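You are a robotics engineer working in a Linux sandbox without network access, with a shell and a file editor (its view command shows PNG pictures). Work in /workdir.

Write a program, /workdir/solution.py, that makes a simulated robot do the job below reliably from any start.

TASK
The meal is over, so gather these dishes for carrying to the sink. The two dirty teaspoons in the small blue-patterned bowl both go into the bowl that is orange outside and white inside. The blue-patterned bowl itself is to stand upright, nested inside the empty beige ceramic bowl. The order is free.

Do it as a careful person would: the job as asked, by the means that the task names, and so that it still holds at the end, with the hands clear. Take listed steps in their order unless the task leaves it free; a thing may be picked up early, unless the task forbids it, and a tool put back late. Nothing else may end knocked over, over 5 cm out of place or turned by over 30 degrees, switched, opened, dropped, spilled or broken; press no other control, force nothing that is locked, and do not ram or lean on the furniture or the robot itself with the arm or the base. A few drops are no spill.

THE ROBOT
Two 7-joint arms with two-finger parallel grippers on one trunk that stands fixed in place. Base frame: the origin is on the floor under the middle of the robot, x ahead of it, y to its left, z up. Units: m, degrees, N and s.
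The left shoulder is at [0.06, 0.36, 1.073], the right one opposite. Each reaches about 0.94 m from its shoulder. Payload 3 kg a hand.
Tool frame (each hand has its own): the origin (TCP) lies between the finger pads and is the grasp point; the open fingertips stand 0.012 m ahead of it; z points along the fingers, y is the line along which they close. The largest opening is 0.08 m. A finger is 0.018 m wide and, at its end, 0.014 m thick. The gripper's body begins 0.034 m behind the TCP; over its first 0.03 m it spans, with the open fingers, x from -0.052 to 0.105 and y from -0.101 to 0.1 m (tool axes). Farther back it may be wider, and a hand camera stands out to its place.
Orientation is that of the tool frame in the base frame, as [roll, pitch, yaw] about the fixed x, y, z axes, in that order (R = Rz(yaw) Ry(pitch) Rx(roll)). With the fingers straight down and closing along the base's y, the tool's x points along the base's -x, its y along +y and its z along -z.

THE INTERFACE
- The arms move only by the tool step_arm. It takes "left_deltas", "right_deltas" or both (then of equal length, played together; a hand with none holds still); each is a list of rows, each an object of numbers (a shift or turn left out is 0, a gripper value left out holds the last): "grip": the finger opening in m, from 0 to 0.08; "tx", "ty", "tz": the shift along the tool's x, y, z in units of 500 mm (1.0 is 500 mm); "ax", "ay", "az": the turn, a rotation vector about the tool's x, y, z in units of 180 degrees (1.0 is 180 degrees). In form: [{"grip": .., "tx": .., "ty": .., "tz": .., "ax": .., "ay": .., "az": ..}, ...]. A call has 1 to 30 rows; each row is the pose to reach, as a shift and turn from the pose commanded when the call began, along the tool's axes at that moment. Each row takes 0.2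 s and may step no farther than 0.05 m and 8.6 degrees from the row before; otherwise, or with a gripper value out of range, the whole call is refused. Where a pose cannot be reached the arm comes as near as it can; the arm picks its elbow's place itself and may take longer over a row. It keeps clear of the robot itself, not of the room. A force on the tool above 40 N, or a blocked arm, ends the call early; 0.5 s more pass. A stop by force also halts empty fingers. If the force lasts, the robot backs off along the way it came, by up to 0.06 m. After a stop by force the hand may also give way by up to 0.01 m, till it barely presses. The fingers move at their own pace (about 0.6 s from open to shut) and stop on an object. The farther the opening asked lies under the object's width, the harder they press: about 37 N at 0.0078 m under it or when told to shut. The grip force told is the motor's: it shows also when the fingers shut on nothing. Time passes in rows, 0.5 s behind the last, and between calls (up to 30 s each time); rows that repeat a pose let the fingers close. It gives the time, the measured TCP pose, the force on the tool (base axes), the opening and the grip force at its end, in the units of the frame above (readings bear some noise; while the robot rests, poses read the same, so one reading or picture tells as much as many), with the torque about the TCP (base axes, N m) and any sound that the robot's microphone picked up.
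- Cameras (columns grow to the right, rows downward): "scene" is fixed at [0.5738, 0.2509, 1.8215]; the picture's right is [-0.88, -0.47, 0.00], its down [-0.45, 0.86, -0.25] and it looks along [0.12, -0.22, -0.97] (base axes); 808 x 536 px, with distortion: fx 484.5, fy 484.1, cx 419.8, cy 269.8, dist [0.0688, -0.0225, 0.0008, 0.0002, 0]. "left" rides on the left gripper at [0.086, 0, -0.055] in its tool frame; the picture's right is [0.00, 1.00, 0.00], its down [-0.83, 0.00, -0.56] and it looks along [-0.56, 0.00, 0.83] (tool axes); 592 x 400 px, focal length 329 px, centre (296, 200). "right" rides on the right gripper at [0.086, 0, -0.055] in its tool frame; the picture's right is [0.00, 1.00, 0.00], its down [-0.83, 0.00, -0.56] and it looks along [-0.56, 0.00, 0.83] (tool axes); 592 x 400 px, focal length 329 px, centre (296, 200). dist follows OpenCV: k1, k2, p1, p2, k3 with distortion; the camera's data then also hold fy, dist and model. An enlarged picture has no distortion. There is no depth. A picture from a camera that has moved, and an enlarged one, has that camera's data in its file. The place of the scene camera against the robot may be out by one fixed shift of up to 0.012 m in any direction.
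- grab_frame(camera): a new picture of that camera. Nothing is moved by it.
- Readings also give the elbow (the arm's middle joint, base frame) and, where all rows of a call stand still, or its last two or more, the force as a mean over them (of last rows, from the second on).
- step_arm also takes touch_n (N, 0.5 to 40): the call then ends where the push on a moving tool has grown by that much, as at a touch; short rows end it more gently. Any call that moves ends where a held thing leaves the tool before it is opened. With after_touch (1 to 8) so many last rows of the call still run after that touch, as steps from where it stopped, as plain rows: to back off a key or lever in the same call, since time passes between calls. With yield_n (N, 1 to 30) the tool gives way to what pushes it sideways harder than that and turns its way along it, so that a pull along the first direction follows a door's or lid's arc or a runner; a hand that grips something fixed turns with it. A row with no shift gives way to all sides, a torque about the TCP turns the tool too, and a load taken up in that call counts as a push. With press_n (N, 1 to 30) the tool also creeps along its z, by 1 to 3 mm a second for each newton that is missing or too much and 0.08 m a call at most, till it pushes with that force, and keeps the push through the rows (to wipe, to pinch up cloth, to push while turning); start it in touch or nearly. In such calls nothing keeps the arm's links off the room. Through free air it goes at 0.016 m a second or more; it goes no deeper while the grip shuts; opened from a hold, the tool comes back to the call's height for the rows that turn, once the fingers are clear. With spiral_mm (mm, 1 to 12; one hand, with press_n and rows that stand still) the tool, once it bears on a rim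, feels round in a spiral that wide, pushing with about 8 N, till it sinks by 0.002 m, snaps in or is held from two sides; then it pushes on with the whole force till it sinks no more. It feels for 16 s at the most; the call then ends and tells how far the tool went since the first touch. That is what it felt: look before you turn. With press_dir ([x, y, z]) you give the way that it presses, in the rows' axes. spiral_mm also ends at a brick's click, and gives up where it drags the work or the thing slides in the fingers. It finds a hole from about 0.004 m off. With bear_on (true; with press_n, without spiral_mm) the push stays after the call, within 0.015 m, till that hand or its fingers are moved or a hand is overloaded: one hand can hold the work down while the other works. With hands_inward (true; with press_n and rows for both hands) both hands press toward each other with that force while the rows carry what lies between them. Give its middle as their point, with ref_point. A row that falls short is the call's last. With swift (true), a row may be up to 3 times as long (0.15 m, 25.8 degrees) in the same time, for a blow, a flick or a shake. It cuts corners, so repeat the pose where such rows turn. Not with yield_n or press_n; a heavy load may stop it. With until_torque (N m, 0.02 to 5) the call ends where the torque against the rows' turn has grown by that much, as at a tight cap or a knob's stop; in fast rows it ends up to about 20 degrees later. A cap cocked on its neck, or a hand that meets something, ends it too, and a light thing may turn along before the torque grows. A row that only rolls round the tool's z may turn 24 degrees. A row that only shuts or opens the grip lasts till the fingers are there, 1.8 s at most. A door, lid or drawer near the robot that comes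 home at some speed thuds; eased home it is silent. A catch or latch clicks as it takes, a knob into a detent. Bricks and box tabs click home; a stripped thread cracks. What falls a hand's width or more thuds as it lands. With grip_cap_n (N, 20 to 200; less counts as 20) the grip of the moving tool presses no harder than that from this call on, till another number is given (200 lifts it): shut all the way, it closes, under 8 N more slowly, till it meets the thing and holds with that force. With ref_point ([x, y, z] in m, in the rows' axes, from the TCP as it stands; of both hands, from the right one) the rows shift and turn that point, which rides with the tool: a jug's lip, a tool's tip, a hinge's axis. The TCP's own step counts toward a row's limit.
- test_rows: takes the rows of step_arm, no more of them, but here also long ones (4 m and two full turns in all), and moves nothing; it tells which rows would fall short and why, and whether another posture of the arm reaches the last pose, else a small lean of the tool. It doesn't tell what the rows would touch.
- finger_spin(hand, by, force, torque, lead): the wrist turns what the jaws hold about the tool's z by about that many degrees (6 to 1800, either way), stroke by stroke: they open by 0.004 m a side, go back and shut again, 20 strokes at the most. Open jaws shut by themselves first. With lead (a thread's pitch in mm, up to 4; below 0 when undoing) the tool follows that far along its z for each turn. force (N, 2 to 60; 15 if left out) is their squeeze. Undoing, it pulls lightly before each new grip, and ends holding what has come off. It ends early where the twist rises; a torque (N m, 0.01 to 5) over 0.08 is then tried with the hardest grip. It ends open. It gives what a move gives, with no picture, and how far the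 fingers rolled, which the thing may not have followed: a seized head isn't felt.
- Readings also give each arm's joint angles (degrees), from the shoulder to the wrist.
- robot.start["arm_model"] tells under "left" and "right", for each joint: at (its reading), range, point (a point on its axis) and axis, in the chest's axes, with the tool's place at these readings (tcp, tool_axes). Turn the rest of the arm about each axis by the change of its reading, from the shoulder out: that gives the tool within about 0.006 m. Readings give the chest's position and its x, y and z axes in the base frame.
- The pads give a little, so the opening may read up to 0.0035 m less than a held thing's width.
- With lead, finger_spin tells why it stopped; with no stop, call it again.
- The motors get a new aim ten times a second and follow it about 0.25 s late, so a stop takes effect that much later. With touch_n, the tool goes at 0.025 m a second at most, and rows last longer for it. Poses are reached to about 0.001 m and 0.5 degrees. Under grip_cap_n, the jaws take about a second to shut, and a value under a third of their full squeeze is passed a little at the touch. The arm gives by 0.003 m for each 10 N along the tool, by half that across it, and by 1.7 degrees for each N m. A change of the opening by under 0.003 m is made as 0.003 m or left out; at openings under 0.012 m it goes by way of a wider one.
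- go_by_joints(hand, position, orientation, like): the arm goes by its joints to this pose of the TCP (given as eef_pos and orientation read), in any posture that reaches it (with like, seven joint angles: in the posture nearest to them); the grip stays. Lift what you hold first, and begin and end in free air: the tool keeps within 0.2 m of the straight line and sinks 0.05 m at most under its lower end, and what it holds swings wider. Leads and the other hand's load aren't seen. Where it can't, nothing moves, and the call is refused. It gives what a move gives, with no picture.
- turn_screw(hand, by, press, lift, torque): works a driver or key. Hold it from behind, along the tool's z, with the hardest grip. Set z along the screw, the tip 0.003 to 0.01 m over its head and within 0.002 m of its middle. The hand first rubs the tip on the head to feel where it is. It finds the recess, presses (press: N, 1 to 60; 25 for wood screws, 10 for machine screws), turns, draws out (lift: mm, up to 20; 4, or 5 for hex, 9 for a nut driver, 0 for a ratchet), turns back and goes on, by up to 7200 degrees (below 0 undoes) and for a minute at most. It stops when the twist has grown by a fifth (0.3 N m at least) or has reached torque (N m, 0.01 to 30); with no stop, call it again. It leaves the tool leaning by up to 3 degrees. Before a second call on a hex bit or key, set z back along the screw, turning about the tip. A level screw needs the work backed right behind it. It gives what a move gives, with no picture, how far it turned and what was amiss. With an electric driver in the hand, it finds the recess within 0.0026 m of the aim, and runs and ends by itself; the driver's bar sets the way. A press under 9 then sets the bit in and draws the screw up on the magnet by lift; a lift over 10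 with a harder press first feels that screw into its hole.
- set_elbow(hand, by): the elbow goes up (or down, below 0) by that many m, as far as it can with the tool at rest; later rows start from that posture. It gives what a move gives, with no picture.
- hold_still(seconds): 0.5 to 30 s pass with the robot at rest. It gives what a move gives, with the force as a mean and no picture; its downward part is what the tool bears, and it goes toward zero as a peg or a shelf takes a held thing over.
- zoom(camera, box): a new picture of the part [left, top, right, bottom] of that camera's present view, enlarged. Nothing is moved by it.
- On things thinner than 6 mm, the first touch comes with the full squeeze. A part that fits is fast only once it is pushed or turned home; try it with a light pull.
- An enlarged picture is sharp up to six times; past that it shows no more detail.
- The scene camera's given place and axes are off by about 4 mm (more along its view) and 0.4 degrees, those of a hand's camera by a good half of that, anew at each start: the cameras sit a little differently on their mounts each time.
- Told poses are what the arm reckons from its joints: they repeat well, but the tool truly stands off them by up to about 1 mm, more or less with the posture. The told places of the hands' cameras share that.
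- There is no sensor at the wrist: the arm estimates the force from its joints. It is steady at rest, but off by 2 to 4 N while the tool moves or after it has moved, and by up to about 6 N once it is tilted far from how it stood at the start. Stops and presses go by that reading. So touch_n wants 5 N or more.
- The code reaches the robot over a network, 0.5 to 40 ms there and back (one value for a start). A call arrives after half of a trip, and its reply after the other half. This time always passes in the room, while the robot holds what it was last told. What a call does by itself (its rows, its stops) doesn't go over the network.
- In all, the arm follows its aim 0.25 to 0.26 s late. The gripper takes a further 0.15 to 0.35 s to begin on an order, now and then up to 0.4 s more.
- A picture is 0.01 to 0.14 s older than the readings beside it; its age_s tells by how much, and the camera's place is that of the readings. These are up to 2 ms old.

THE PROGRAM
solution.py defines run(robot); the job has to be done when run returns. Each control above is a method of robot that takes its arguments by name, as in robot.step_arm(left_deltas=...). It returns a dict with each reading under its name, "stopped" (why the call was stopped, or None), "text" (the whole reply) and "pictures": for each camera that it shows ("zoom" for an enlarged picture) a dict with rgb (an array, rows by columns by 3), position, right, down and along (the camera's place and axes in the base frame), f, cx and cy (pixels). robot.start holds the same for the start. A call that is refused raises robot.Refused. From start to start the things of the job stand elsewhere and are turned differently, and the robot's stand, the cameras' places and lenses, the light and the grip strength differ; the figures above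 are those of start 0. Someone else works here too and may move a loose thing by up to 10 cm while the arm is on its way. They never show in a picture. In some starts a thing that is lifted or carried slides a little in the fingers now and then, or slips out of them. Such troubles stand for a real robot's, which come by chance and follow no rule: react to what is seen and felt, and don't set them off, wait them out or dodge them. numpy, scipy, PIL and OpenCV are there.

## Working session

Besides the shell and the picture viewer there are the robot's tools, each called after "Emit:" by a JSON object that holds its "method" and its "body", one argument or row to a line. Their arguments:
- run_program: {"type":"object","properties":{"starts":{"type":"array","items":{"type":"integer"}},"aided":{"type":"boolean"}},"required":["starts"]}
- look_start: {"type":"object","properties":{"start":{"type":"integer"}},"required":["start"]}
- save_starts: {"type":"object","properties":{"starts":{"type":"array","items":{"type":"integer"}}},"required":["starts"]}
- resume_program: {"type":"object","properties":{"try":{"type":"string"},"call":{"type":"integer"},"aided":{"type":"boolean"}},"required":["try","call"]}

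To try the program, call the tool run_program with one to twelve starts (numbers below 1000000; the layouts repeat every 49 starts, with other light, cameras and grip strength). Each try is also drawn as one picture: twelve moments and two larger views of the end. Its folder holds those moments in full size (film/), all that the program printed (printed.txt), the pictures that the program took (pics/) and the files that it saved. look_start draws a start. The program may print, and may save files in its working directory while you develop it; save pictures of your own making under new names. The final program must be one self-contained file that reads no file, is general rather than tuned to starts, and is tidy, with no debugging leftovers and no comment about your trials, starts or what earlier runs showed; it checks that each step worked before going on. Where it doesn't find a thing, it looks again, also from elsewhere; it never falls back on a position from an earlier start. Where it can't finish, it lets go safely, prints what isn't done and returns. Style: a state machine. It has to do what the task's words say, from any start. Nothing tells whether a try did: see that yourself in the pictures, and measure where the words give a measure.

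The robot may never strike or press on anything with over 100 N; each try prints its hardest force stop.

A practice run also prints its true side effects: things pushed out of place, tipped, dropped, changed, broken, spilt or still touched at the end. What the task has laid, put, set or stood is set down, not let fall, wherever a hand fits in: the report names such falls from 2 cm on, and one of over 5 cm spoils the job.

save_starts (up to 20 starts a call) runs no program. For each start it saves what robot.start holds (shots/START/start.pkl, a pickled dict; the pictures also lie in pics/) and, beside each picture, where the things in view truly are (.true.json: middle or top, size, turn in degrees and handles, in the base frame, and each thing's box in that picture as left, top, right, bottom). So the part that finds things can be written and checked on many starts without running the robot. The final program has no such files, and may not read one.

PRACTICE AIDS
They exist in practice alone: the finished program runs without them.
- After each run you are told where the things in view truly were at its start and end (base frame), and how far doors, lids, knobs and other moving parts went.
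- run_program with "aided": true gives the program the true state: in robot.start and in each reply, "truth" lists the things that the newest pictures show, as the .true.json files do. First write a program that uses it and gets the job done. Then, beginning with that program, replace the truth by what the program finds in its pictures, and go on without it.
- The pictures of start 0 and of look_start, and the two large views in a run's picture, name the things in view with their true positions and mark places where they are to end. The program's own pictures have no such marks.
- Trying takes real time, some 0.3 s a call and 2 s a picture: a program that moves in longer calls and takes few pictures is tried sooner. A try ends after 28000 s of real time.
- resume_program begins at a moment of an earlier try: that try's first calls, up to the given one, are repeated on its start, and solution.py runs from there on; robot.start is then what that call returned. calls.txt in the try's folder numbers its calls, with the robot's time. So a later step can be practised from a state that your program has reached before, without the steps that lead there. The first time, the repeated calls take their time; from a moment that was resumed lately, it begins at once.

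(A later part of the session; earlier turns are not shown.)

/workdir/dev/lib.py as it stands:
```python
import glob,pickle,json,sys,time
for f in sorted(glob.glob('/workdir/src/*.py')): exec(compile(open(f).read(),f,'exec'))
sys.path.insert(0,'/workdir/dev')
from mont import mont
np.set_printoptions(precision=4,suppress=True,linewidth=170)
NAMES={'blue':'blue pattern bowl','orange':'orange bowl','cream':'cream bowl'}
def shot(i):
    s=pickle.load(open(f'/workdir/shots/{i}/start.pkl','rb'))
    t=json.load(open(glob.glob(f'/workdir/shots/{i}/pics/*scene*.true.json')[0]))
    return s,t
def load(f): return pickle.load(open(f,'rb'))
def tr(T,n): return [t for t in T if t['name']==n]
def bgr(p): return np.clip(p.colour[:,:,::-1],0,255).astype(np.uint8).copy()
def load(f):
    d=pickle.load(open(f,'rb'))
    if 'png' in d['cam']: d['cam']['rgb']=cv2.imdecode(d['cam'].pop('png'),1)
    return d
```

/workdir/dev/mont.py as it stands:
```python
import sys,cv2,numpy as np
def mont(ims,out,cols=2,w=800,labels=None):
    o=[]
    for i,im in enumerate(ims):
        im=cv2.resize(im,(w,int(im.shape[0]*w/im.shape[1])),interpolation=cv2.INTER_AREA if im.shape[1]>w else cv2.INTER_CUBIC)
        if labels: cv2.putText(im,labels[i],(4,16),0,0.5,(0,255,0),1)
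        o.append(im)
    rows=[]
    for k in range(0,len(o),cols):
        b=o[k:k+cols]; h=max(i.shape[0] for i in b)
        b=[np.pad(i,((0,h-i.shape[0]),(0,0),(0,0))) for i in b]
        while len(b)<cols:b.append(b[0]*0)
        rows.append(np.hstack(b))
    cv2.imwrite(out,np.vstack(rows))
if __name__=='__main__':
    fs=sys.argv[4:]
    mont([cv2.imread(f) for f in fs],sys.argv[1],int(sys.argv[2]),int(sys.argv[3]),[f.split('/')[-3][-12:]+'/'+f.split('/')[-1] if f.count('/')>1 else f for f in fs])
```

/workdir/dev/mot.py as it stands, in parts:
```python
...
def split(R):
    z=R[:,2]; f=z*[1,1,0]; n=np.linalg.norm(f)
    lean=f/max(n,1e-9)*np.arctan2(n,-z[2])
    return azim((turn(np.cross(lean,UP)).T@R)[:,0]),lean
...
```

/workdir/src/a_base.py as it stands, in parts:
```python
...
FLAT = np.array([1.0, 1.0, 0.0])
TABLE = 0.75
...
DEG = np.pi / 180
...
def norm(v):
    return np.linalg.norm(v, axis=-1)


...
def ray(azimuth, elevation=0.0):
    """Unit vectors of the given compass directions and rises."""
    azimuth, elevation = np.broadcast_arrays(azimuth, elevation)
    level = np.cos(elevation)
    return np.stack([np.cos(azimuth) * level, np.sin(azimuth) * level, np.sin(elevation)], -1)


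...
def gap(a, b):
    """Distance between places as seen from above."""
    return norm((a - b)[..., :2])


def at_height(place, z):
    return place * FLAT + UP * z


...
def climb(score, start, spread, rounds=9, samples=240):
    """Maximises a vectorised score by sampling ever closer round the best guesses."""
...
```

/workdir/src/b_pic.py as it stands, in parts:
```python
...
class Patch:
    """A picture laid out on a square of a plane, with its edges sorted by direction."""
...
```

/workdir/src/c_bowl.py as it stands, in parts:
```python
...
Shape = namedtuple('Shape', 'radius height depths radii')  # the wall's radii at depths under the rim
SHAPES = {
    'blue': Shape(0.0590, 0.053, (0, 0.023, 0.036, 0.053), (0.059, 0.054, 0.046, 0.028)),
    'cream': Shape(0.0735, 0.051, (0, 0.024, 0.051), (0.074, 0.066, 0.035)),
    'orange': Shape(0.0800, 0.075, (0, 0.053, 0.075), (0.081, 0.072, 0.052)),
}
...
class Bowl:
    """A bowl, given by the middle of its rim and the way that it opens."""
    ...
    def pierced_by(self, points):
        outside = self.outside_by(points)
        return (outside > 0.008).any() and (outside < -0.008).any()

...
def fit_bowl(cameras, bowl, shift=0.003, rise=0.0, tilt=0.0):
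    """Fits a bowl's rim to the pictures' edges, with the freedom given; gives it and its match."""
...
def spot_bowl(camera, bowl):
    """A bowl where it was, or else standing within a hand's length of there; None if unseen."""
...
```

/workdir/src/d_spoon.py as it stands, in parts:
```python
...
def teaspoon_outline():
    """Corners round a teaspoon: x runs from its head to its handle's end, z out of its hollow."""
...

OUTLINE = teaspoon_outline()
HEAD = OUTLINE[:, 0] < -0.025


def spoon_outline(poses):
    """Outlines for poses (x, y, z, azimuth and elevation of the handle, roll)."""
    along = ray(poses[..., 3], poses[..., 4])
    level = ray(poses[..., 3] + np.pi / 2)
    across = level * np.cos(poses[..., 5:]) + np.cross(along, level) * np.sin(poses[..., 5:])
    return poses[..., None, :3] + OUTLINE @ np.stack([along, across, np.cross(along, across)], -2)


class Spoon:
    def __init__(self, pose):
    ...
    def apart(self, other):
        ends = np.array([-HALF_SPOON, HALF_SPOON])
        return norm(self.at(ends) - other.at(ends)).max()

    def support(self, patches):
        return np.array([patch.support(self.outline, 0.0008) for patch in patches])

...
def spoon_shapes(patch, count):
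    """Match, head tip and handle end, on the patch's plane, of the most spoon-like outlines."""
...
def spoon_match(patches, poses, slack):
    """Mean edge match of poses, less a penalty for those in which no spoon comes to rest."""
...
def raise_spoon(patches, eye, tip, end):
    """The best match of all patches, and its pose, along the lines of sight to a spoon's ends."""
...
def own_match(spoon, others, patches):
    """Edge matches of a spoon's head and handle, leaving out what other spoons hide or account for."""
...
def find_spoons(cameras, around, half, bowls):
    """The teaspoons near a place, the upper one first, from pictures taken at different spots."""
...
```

View /workdir/dev/v.png

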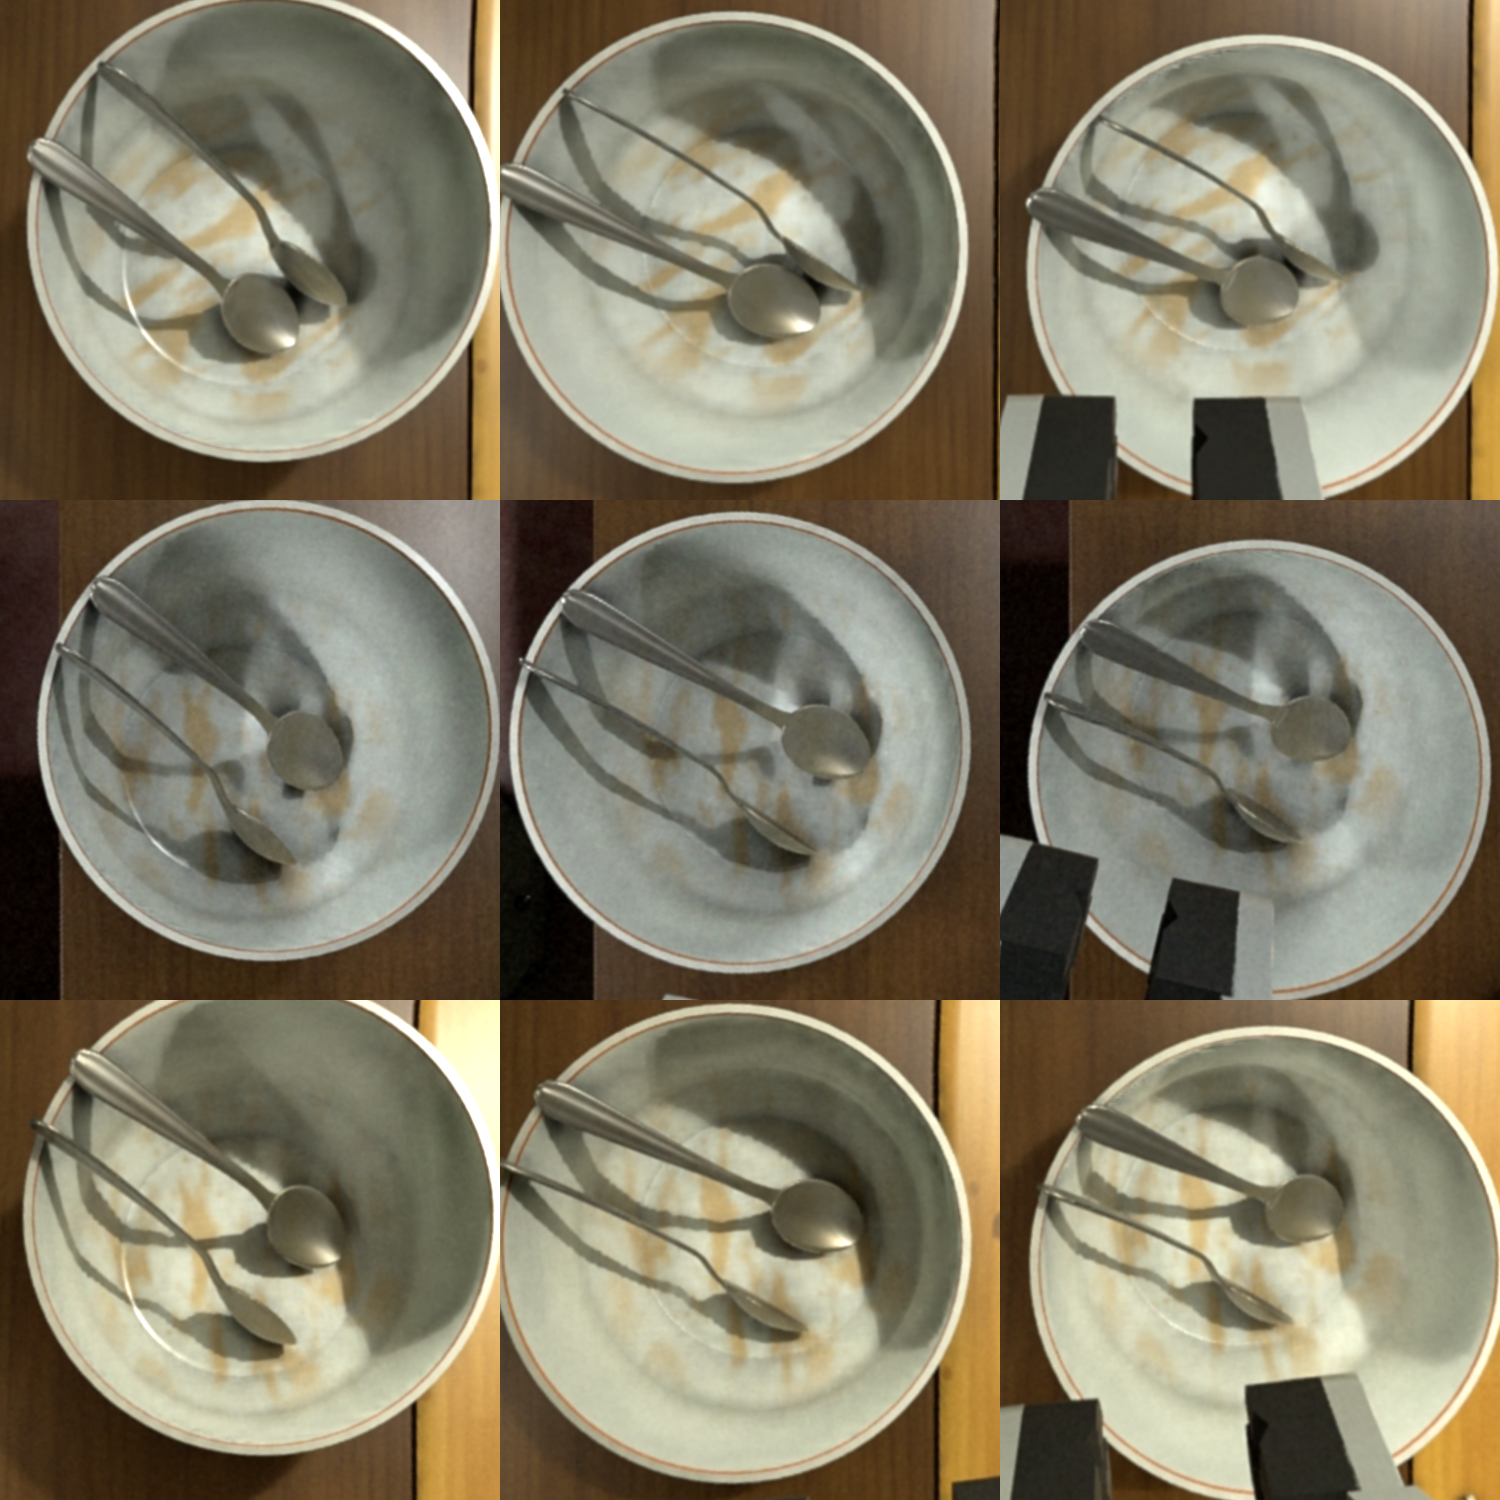

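```bash
cd /workdir && python3 - <<'E'
import re
s=open('src/d_spoon.py').read()
s=s.replace('''OUTLINE = teaspoon_outline()
HEAD = OUTLINE[:, 0] < -0.025
''','''OUTLINE = teaspoon_outline()
HEAD = OUTLINE[:, 0] < -0.025


def on_edge(side):
    """The outline of a spoon that stands on one edge, in the axes of one that lies flat."""
    x, y, z = OUTLINE.T
    back = np.where(HEAD & (y < 0), 0.45 * y, 0)
    return np.stack([x, side * (z + back + 0.001 * np.sign(y)), 0 * x], -1)


FORMS = (OUTLINE, on_edge(1), on_edge(-1))
''')
open('/tmp/d_try.py','w').write(s)
E
cat > dev/t10.py <<'E'
exec(open('dev/lib.py').read())
exec(open('/tmp/d_try.py').read())
import re
base=OUTLINE.copy()
def cases():
    for d in sorted(glob.glob('runs/009_*')):
        fs=sorted(glob.glob(d+'/*.pkl')); seen=set(); i=0
        while i<len(fs)-2:
            f=fs[i]; m=re.search(r'_(count_spoons|find_spoon)-inspect-look_round',f)
            if m and all('inspect-look_round' in g for g in fs[i:i+3]):
                D=[load(g) for g in fs[i:i+3]]; name='orange' if m.group(1)=='count_spoons' else 'blue'
                t=tr(D[0]['truth'],NAMES[name])[0]; rim=at_height(np.array(t['centre']),TABLE+SHAPES[name].height)
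                sp=[x for x in tr(D[0]['truth'],'dirty teaspoon') if gap(np.array(x['centre']),rim)<0.07]
                key=(name,len(sp))
                if key not in seen: seen.add(key); yield d,i+1,name,rim,sp,[x['cam'] for x in D]
                i+=3
            else: i+=1
if __name__=='__main__':
  for d,n,name,rim,sp,cams in cases():
    if d[-2:] not in ('t8','17','20','23'): continue
    OUTLINE=base
    flat=find_spoons(cams,rim,0.1,[Bowl(name,rim)])
    middle=at_height(rim,TABLE+0.035)
    patches=[Patch(c,middle,0.12,0.0006) for c in cams]; out=[]
    for form in FORMS[1:]:
        OUTLINE=form
        gs=[raise_spoon(patches,c['position'],tip,end) for c in cams for _,tip,end in spoon_shapes(Patch(c,middle,0.1,0.0011),8)]
        for _,pose in sorted(gs,key=lambda g:-g[0])[:6]:
            spread=np.array([0.002,0.002,0.003,2*DEG,3*DEG,0])
            p=climb(lambda q:spoon_match(patches,q,0.0016),pose,spread,6)[0]
            s=Spoon(climb(lambda q:spoon_match(patches,q,0.0008),p,spread*.4,6)[0])
            h=own_match(s,flat,patches)
            out.append((0.35*h[0]+0.65*h[1],h,min([norm(s.middle-np.array(x['centre'])) for x in sp if x['tilt']>70]+[1]),Bowl(name,rim).pierced_by(s.outline)))
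    out.sort(key=lambda o:-o[0])
    good=[o for o in out if o[2]<0.012][:1]; bad=[o for o in out if o[2]>=0.012 and not o[3]][:2]
    print(d[-7:],n,name,len(sp),len(flat),'good',[(np.round(o[1],2),round(o[2]*1000)) for o in good],'bad',[np.round(o[1],2) for o in bad],flush=True)
E
python3 dev/t10.py
```

```text
start17 5 orange 0 0 good [] bad [array([0.36, 0.45]), array([0.3 , 0.48])]
start17 9 blue 2 2 good [] bad [array([0.28, 0.05], dtype=float32), array([0.34, 0.  ])]
start17 21 orange 1 1 good [] bad [array([0.28, 0.48]), array([0.27, 0.49])]
start17 25 blue 1 1 good [] bad [array([0.28, 0.02], dtype=float32), array([0.26, 0.01], dtype=float32)]
start17 44 orange 2 1 good [(array([0.44, 0.5 ]), 4)] bad [array([0.29, 0.44]), array([0.21, 0.48])]
start17 48 blue 0 0 good [] bad [array([0.18, 0.47]), array([0.14, 0.46])]
start20 5 orange 0 0 good [] bad [array([0.31, 0.48]), array([0.35, 0.44])]
start20 9 blue 2 2 good [] bad [array([0.34, 0.01], dtype=float32), array([0.25, 0.05])]
start20 60 orange 1 1 good [] bad [array([0.34, 0.41]), array([0.27, 0.42])]
start20 64 blue 1 1 good [] bad [array([0.36, 0.02], dtype=float32), array([0.33, 0.02], dtype=float32)]
start20 76 orange 2 1 good [(array([0.52, 0.68]), 4)] bad [array([0.29, 0.43]), array([0.32, 0.36])]
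start20 80 blue 0 0 good [] bad [array([0.26, 0.45]), array([0.3 , 0.38])]
start23 5 orange 0 0 good [] bad [array([0.21, 0.53]), array([0.28, 0.44])]
start23 9 blue 2 2 good [] bad [array([0.34, 0.01]), array([0.27, 0.03])]
start23 21 orange 1 1 good [] bad [array([0.28, 0.42]), array([0.28, 0.4 ])]
start23 25 blue 1 1 good [] bad [array([0.12, 0.16]), array([0.01, 0.07], dtype=float32)]
start23 61 orange 2 2 good [] bad [array([0.26, 0.41]), array([0.26, 0.4 ])]
_start8 5 orange 0 0 good [] bad [array([0.57, 0.46]), array([0.56, 0.46])]
_start8 9 blue 2 2 good [] bad [array([0.34, 0.01]), array([0.19, 0.06])]
_start8 21 orange 1 1 good [] bad [array([0.34, 0.64]), array([0.58, 0.45])]
_start8 25 blue 1 1 good [] bad [array([0.21, 0.03], dtype=float32), array([0.16, 0.02], dtype=float32)]
_start8 37 orange 2 1 good [(array([0.37, 0.71]), 6)] bad [array([0.35, 0.62]), array([0.34, 0.58])]
_start8 41 blue 0 0 good [] bad [array([0.33, 0.39]), array([0.32, 0.38])]
```

```bash
cd /workdir && cat > dev/t11.py <<'E'
src=open('dev/t10.py').read().split("if __name__")[0]; exec(src)
x,y,z=base.T
def variant(k,side):
    if k==0: return base
    if k==1: return base+np.stack([0*x,0*x,0.001*np.sign(y)*side],-1)
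    if k==2:
        low=(y*side<0)
        return np.stack([x,np.where(low,0,y),z+np.where(low,np.where(HEAD,-0.4*np.abs(y),0)-0.0008,0.0008)],-1)
for d,n,name,rim,sp,cams in cases():
    if d[-2:] not in ('t8','17','20','23','26') or (name=='blue' and len(sp)==2): continue
    OUTLINE=base; bowl=Bowl(name,rim)
    flat=find_spoons(cams,rim,0.1,[bowl])
    middle=at_height(rim,TABLE+0.035)
    patches=[Patch(c,middle,0.12,0.0006) for c in cams]
    # poses leaning in the bowl
    az,off,lane,el=[a.ravel() for a in np.meshgrid(np.arange(0,360,3)*DEG,np.arange(0.005,0.04,0.005),np.arange(-0.03,0.031,0.003),np.array([24,28,32,36])*DEG)]
    P=np.c_[rim*FLAT+ray(az)*off[:,None]+ray(az+np.pi/2)*lane[:,None],az,el,0*az]
    P[:,2]=TABLE+0.016+0.05*np.sin(el)+(0.004 if name=='orange' else 0.003)
    line=[]
    for k in range(3):
        out=[]
        for side in (1,-1):
            OUTLINE=variant(k,side); P[:,5]=side*np.pi/2
            def sc(q,s): 
                o=spoon_outline(q); return np.mean([p.support(o,s).mean(-1) for p in patches],0)-np.maximum(np.abs(np.cos(q[...,5]))-0.3,0)
            if k==0:
                v=np.concatenate([sc(q,0.0025) for q in np.array_split(P,20)]); st=[]
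                for j in np.argsort(-v)[:400]:
                    if all(Spoon(P[j]).apart(Spoon(o))>0.02 for o in st) and len(st)<5: st.append(P[j].copy())
                globals().setdefault('ST',{})[side]=st
            for pose in ST[side]:
                spread=np.array([0.002,0.002,0.003,2*DEG,3*DEG,8*DEG])
                p=climb(lambda q:sc(q,0.0016),pose,spread,6)[0]
                s=Spoon(climb(lambda q:sc(q,0.0008),p,spread*.4,6)[0])
                h=own_match(s,flat,patches)
                out.append((0.35*h[0]+0.65*h[1],h,min([norm(s.middle-np.array(x['centre'])) for x in sp if x['tilt']>70]+[1])))
        out.sort(key=lambda o:-o[0])
        good=[o for o in out if o[2]<0.012][:1]; bad=[o for o in out if o[2]>=0.012][:1]
        line.append(('G'+' '.join(f'{o[1][0]:.2f}/{o[1][1]:.2f}' for o in good) if good else '')+' b'+' '.join(f'{o[1][0]:.2f}/{o[1][1]:.2f}' for o in bad))
    print(d[-7:],n,name,len(sp),len(flat),' | '.join(line),flush=True)
E
time python3 dev/t11.py
```

```text
start17 5 orange 0 0  b0.23/0.21 |  b0.27/0.14 |  b0.24/0.18
start17 21 orange 1 1  b0.12/0.09 |  b0.14/0.07 |  b0.18/0.01
start17 25 blue 1 1  b0.43/0.01 |  b0.42/0.01 |  b0.34/0.02
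start17 44 orange 2 1 G0.45/0.57 b0.28/0.32 | G0.40/0.55 b0.27/0.32 | G0.46/0.54 b0.05/0.44
start17 48 blue 0 0  b0.20/0.41 |  b0.18/0.34 |  b0.16/0.31
start20 5 orange 0 0  b0.16/0.39 |  b0.13/0.37 |  b0.12/0.39
start20 60 orange 1 1  b0.23/0.01 |  b0.23/0.03 |  b0.26/0.00
start20 64 blue 1 1  b0.41/0.00 |  b0.39/0.01 |  b0.36/0.01
start20 76 orange 2 1 G0.55/0.71 b0.19/0.56 | G0.47/0.74 b0.28/0.48 | G0.54/0.73 b0.30/0.49
start20 80 blue 0 0  b0.23/0.35 |  b0.24/0.29 |  b0.21/0.32
start23 5 orange 0 0  b0.28/0.19 |  b0.28/0.18 |  b0.26/0.18
start23 21 orange 1 1  b0.05/0.04 |  b0.02/0.05 |  b0.04/0.05
start23 25 blue 1 1  b0.11/0.44 |  b0.11/0.44 |  b0.04/0.49
start23 61 orange 2 2 G0.10/0.07 b0.17/0.07 | G0.08/0.07 b0.20/0.09 | G0.13/0.07 b0.20/0.01
start26 5 orange 0 0  b0.15/0.30 |  b0.16/0.32 |  b0.14/0.32
start26 21 orange 1 1  b0.16/0.01 |  b0.22/0.03 |  b0.29/0.00
start26 25 blue 1 1  b0.37/0.01 |  b0.38/0.00 |  b0.34/0.01
start26 37 orange 2 2  b0.09/0.04 |  b0.16/0.03 |  b0.21/0.03
_start8 5 orange 0 0  b0.12/0.37 |  b0.11/0.36 |  b0.08/0.36
_start8 21 orange 1 1  b0.12/0.00 |  b0.11/0.05 |  b0.14/0.03
_start8 25 blue 1 1  b0.47/0.00 |  b0.46/0.00 |  b0.36/0.04
_start8 37 orange 2 1 G0.58/0.72 b0.32/0.30 | G0.52/0.71 b0.32/0.29 | G0.49/0.73 b0.46/0.22
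_start8 41 blue 0 0  b0.25/0.36 |  b0.20/0.36 |  b0.23/0.31
real	2m10.651s
user	2m9.396s
sys	0m1.796s
```

```bash
cd /workdir && python3 - <<'E'
s=open('src/c_bowl.py').read()
s=s.replace("Shape(0.0590,","Shape(0.0604,").replace("Shape(0.0735,","Shape(0.0756,").replace("Shape(0.0800,","Shape(0.0821,")
open('src/c_bowl.py','w').write(s)
E
cat > dev/t12.py <<'E'
exec(open('dev/lib.py').read())
import re
for d in sorted(glob.glob('runs/009_*'))+['runs/008_start2']:
    fs=sorted(glob.glob(d+'/*.pkl')); log=open(d+'/log.txt').read()
    calls={int(n):name for n,name in re.findall(r'\[(\d+)\] spot_bowl \S+ (\w+)',log)}
    rows={}
    for f in fs[:130]:
        n=int(f.split('/')[-1][:3])
        if n not in calls or 'look_round' in f: continue
        D=load(f); name=calls[n]; T=tr(D['truth'],NAMES[name]); hand=f.split('_')[2]
        if not T or T[0]['centre'][2]>0.79: continue
        rim=at_height(np.array(T[0]['centre']),TABLE+SHAPES[name].height)
        own=norm(D['cam']['position']-rim)<0.3
        k=(name,hand,own); rows.setdefault(k,[])
        if len(rows[k])>=7: continue
        b,v=fit_bowl([D['cam']],Bowl(name,rim),0.004)
        far=Bowl(name,rim+[0.05,-0.04,0]); s=spot_bowl(D['cam'],far)
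        rows[k].append(f'{v:.2f}({(b.rim-rim)[0]*1000:.0f},{(b.rim-rim)[1]*1000:.0f})'+('' if s and gap(s.rim,b.rim)<0.004 else '!N' if s is None else f'!{gap(s.rim,b.rim)*1000:.0f}'))
    for k,r in rows.items(): print(d[-7:],*k,' '.join(r),flush=True)
E
time python3 dev/t12.py
```

```text
start11 blue left False 0.63(-3,1) 0.63(-3,2) 0.62(-3,1) 0.51(-3,1) 0.51(-2,3) 0.65(-3,2) 0.49(-3,1)
start11 cream left False 0.85(-2,2) 0.85(-3,2)
start11 orange left False 0.51(-1,-6)!5 0.60(-1,-6)!10 0.57(-1,-5)!10 0.55(-5,4) 0.54(-5,4) 0.57(-1,-6)!10 0.53(-1,-5)
start11 cream right False 0.69(-3,-9) 0.39(-2,-8)!N 0.41(-2,-8)!N 0.37(-2,-8)!N 0.67(-2,-8) 0.76(-2,-8)
start11 blue right False 0.63(-4,-7) 0.60(-4,-8) 0.49(-4,-8) 0.41(-4,-8)
start12 blue left False 0.57(-1,4) 0.61(-1,4) 0.53(-0,3) 0.49(-0,3) 0.42(-1,3)
start12 cream left False 0.80(0,3)
start12 orange left False 0.64(-1,8) 0.65(-1,8) 0.64(-1,8) 0.66(-1,8) 0.54(-1,8) 0.62(-1,8) 0.64(-1,8)
start14 blue left False 0.67(1,1) 0.67(1,2) 0.66(1,2) 0.63(1,2) 0.64(1,2) 0.67(1,1) 0.54(2,2)
start14 cream left False 0.73(1,3) 0.71(2,3) 0.69(2,3) 0.72(2,3) 0.71(2,3) 0.70(2,3)
start14 orange left False 0.61(4,-2) 0.60(4,-3) 0.63(3,-3) 0.57(-1,1) 0.58(-1,1) 0.63(3,-4) 0.61(3,-4)
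start14 cream right False 0.75(-2,-1) 0.77(-3,-1) 0.77(-2,-1) 0.76(-2,-1) 0.78(-3,-1) 0.77(-2,-1) 0.76(-2,-1)
start17 blue left False 0.60(5,-0) 0.61(5,-0) 0.47(5,-0) 0.47(5,-0) 0.50(5,0) 0.62(5,-0) 0.40(5,-0)
start17 cream left False 0.66(3,-0) 0.67(3,-0)
start17 orange left False 0.59(8,-6) 0.60(8,-6) 0.60(9,-6) 0.51(3,0) 0.51(4,0) 0.69(9,-6) 0.66(9,-6)
start17 blue right True 0.36(-6,-1) 0.17(-3,-0)!N
start17 cream right False 0.65(2,-5)
start17 blue right False 0.63(1,-3) 0.62(0,-2)
start20 blue left False 0.56(6,-3) 0.57(6,-3) 0.48(6,-3) 0.43(6,-3) 0.46(6,-3) 0.58(5,-3) 0.59(6,-3)
start20 cream left False 0.62(5,-1) 0.62(5,-0)
start20 orange left False 0.41(13,-17) 0.43(8,-16)!5 0.43(12,-14) 0.42(9,-16) 0.42(9,-16)!4 0.37(10,-17) 0.40(14,-17)
start22 blue left False 0.53(-3,-0) 0.52(-3,-0) 0.48(-3,-0) 0.45(-3,-1) 0.37(-3,-1)
start22 cream left False 0.28(-2,-2)!N
start22 orange left False 0.53(0,-7) 0.53(1,-7) 0.54(1,-7) 0.48(-3,4) 0.52(2,-7) 0.53(0,-6) 0.48(-3,4)
start23 blue left False 0.62(-1,0) 0.62(-1,1) 0.56(-1,0) 0.49(-1,0) 0.49(-1,1) 0.61(-1,0) 0.53(-1,-0)
start23 cream left False 0.93(-1,1)
start23 orange left False 0.55(-2,1)!8 0.55(-2,1) 0.57(4,-5) 0.55(-2,-0) 0.53(-2,1) 0.60(3,-6) 0.61(3,-6)
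start23 cream right False 0.76(-7,-5) 0.56(-7,-5) 0.57(-7,-5) 0.54(-7,-5) 0.72(-8,-5) 0.76(-7,-5)
start23 blue right False 0.74(-7,-2) 0.68(-7,-2) 0.51(-8,-2) 0.36(-10,-0)
start26 blue left False 0.57(-1,3) 0.57(-1,3) 0.54(-0,2) 0.50(-1,3) 0.46(-0,3) 0.56(-1,3) 0.54(-0,3)
start26 cream left False 0.87(-1,2)
start26 orange left False 0.59(3,-6)!10 0.59(3,-5)!10 0.61(3,-6)!10 0.55(3,-6) 0.52(-0,4) 0.62(3,-6)!10 0.63(3,-6)!10
start26 cream right False 0.78(-0,-4) 0.62(-1,-4) 0.60(-1,-4) 0.59(-0,-4) 0.75(0,-4) 0.86(-0,-4)
start26 blue right False 0.62(-0,-4) 0.74(-0,-4) 0.53(-0,-4) 0.44(0,-4)
_start5 blue left False 0.54(-1,-3) 0.54(-1,-3) 0.51(-1,-3) 0.44(-1,-3) 0.41(-1,-2) 0.55(-1,-3) 0.56(-1,-3)
_start5 cream left False 0.59(-1,-3) 0.60(-1,-3) 0.60(-1,-3)
_start5 orange left False 0.45(-1,-1) 0.48(-1,-1) 0.48(-1,-1) 0.47(-1,-1) 0.46(-0,-1) 0.50(-1,-1) 0.47(-1,-0)
_start8 blue left False 0.51(-3,3) 0.51(-3,2) 0.47(-4,2) 0.45(-4,2) 0.38(-4,2) 0.54(-3,2) 0.40(-4,1)
_start8 cream left False 0.53(-2,1)
_start8 orange left False 0.71(-2,4) 0.65(-5,8) 0.64(-5,8) 0.59(-5,8) 0.48(-5,8) 0.66(-5,8) 0.66(-5,8)
_start8 blue right False 0.79(-1,-2) 0.64(-1,-2) 0.45(-2,2) 0.38(-1,-2)
_start2 orange right True 0.66(1,2) 0.45(-0,-1) 0.66(1,0) 0.65(2,1) 0.70(0,0)
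_start2 orange left False 0.59(-1,2) 0.53(-0,3) 0.56(-1,2) 0.47(-1,3) 0.59(-1,2) 0.58(-1,2) 0.53(-1,2)
_start2 blue right True 0.87(-1,1) 0.90(-1,1)
_start2 blue left False 0.59(-1,1) 0.45(-1,1) 0.40(-1,1) 0.38(-1,3) 0.60(-1,1) 0.42(-0,1) 0.37(-0,3)
_start2 cream left True 0.96(-1,-1) 0.93(-2,-1)
_start2 cream right False 0.84(1,-2) 0.86(1,-2) 0.65(1,-2) 0.66(1,-2) 0.50(1,-2)
_start2 blue left True 0.87(-2,-1) 0.86(-3,-0)
_start2 blue right False 0.86(1,-2) 0.48(0,-3) 0.84(1,-2) 0.73(1,-3) 0.61(1,-3) 0.37(-1,0)
real	2m43.499s
user	2m39.301s
sys	0m5.759s
```

```bash
cd /workdir && awk '/\[28\] plan_spoon_grasp/{p=1} p{print} /\[41\] plan_laying/{exit}' runs/009_start17/log.txt | grep -vE "spot_bowl|go_b" | cut -c1-220 | sed 's/ \+/ /g'; awk '/\[67\] plan_spoon_grasp/{p=1} p{print} /\[73\] plan_laying/{exit}' runs/009_start20/log.txt | grep -vE "spot_bowl|go_b" | cut -c1-220 | sed 's/ \+/ /g' | sed -n 4,9p; grep -h -B1 "left the tool" runs/00*/log.txt | cut -c1-130 | sed 's/ \+/ /g'
```

```text
 [28] plan_spoon_grasp 1.3s [ 0.8853 -0.1272 0.8058] hd -57 lean [22. -1. -0.] open 0.036
 c59 step right t84.3 [0.8605, -0.1258, 0.8664] [18, 58, -1, 65, -10, 36, -98] F [1.6, 0.1, 0.5] w 0.0362 
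 c61 step right t86.8 [0.8733, -0.1262, 0.8329] [18, 66, -1, 56, -10, 38, -99] F [1.6, -1.1, 0.4] w 0.0362 
 c63 step right t89.0 [0.8855, -0.1271, 0.8055] [17, 74, -1, 45, -10, 41, -100] F [-0.7, -1.2, -0.3] w 0.0362 
 c65 step right t90.5 [0.8855, -0.1272, 0.8054] [17, 74, -1, 45, -10, 41, -100] F [-0.6, -1.0, -0.6] w 0.0 
 c66 step right t91.6 [0.8855, -0.1272, 0.8054] [17, 74, -1, 45, -10, 41, -100] F [-0.7, -1.2, -0.5] w 0.036 
 c67 step right t92.9 [0.8607, -0.1265, 0.866] [18, 58, -1, 65, -11, 36, -98] F [0.9, -0.1, 0.2] w 0.036 
STATE FIND_SPOON
 c68 step right t94.2 [0.842, -0.1318, 0.9596] [17, 45, 0, 74, -11, 40, -99] F [0.6, 0.4, 0.1] w 0.036 
 [35] inspect blue 0.68 [ 0.8512 -0.0593 0.803 ] err 1
 [35] find_spoons 8.8s N=1 [0.53 0.62] [ 0.8761 -0.0888 0.7895] [-67. 28. 3.] err [ 1. 1. -1.] 2 REST [0.12 0.45] err [-13. -69. -63.] 109
STATE GRIP_SPOON
 [35] plan_spoon_grasp 1.5s [ 0.8919 -0.1254 0.8104] hd -58 lean [25. -0. -0.] open 0.036
 c77 step right t111.0 [0.8649, -0.1255, 0.8696] [17, 58, 0, 67, -13, 31, -95] F [2.3, -0.8, 0.0] w 0.036 
 c79 step right t113.5 [0.8783, -0.1255, 0.8376] [16, 65, 0, 58, -13, 34, -96] F [0.2, 2.5, 1.0] w 0.036 
 c81 step right t115.8 [0.8916, -0.1247, 0.8099] [16, 74, 0, 46, -12, 37, -98] F [0.8, 0.6, 1.3] w 0.036 
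 c83 step right t117.4 [0.8917, -0.1251, 0.8103] [16, 73, 1, 46, -12, 37, -98] F [1.3, -0.2, 1.4] w 0.0017 
 c84 step right t118.9 [0.8918, -0.125, 0.8592] [16, 67, 1, 51, -13, 38, -98] F [0.8, 1.0, 0.1] w 0.002 
STATE LAY_SPOON
 c85 step right t120.4 [0.872, -0.1315, 0.9604] [15, 51, 2, 65, -13, 41, -98] F [2.8, 0.4, -0.5] w 0.002 
 c86 step right t123.9 [0.6467, -0.2303, 0.9841] [23, 14, -11, 113, 4, 53, -20] F [0.9, 0.7, -0.1] w 0.002 
 c88 step right t124.6 [0.6463, -0.2313, 0.9602] [23, 16, -11, 114, 4, 49, -20] F [2.0, 1.1, 1.6] w 0.002 
 [41] fit_held_spoon 1.7s ('0.64 pitch 30 (exp 16) [0.0497 0.0079] roll 270', ('miderr', array([ 8., -4., -2.])))
 [41] plan_laying 0.1s [ 0.6375 -0.2159 0.8404] hd -151 lean [-12. -7. -0.]
 c140 step right t175.8 [0.8885, -0.1784, 0.8149] [13, 71, 0, 48, -11, 44, -103] F [0.3, 0.0, 0.2] w 0.0365 
 c142 step right t177.3 [0.8885, -0.1783, 0.8149] [13, 71, 0, 48, -11, 44, -103] F [0.3, -0.3, 0.1] w 0.011 
 c143 step right t178.8 [0.8882, -0.1783, 0.8641] [13, 65, 1, 52, -11, 46, -104] F [2.1, -0.2, -0.8] w 0.011 
STATE LAY_SPOON
 c144 step right t180.3 [0.8683, -0.1827, 0.96] [12, 51, 2, 63, -11, 49, -104] F [1.5, 0.7, 0.4] w 0.011 
 c145 step right t183.8 [0.7482, -0.4543, 0.9862] [4, 31, -15, 88, 9, 62, -41] F [0.5, 1.3, 0.9] w 0.0106 
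 HANG [-0.0398 0.0027 0.0237] 30.8 deg 0.0463
 STOP stopped in row 7 (right hand): the held thing left the tool; the commanded pose is now the measured one | t: 53.6 ; left_e
right [ 0.8828 -0.1766 0.9036] err 0.0201 0.4 [4.1, 62.7, 15.4, 50.5, -11.4, 52.9, -100.6] F [2.5, -1.0, 1.8] w 0.0 t 53.6 ['stop
--
 BHANG [-0.0033 0.0481 0.032 ]
 STOP stopped in row 6 (left hand): the held thing left the tool; the commanded pose is now the measured one | t: 97.3 ; left_ee
left [ 0.8017 -0.0805 0.8644] err 0.0017 0.2 [3.6, 81.9, 63.5, 50.2, -75.9, 52.2, -67.4] F [-0.6, -0.8, -0.4] w 0.0 t 97.3 ['stop
--
 HANG [-0.0394 0.0003 0.0246] 32.0 deg 0.0465
 STOP stopped in row 5 (right hand): the held thing left the tool; the commanded pose is now the measured one | t: 52.7 ; left_e
right [ 0.7833 -0.126 0.8808] err 0.0429 0.1 [162.4, -73.4, -112.3, 64.9, -64.9, 77.9, -74.7] F [-0.1, -0.6, 1.7] w 0.0 t 52.7 [
--
STATE LAY_SPOON
 c67 step right t95.7 [0.8671, -0.1812, 0.9534] [12, 51, 2, 64, -12, 49, -101] F [0.6, -1.8, -0.2] w 0.0 stopped in row 5 (right 
--
 c28 step right t41.7 [0.8275, -0.1813, 0.8118] [14, 66, -1, 52, 1, 62, -62] F [0.7, 0.7, 0.3] w 0.0114 
 c29 step right t43.1 [0.8274, -0.1821, 0.862] [13, 61, -1, 54, 1, 66, -62] F [0.6, 0.8, -0.3] w 0.0 stopped in row 5 (right hand
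--
STATE LAY_SPOON
 c30 step right t46.1 [0.756, -0.138, 0.9604] [17, 39, 1, 78, -1, 63, -56] F [1.4, 1.1, -0.1] w 0.0 stopped in row 5 (right hand)
```

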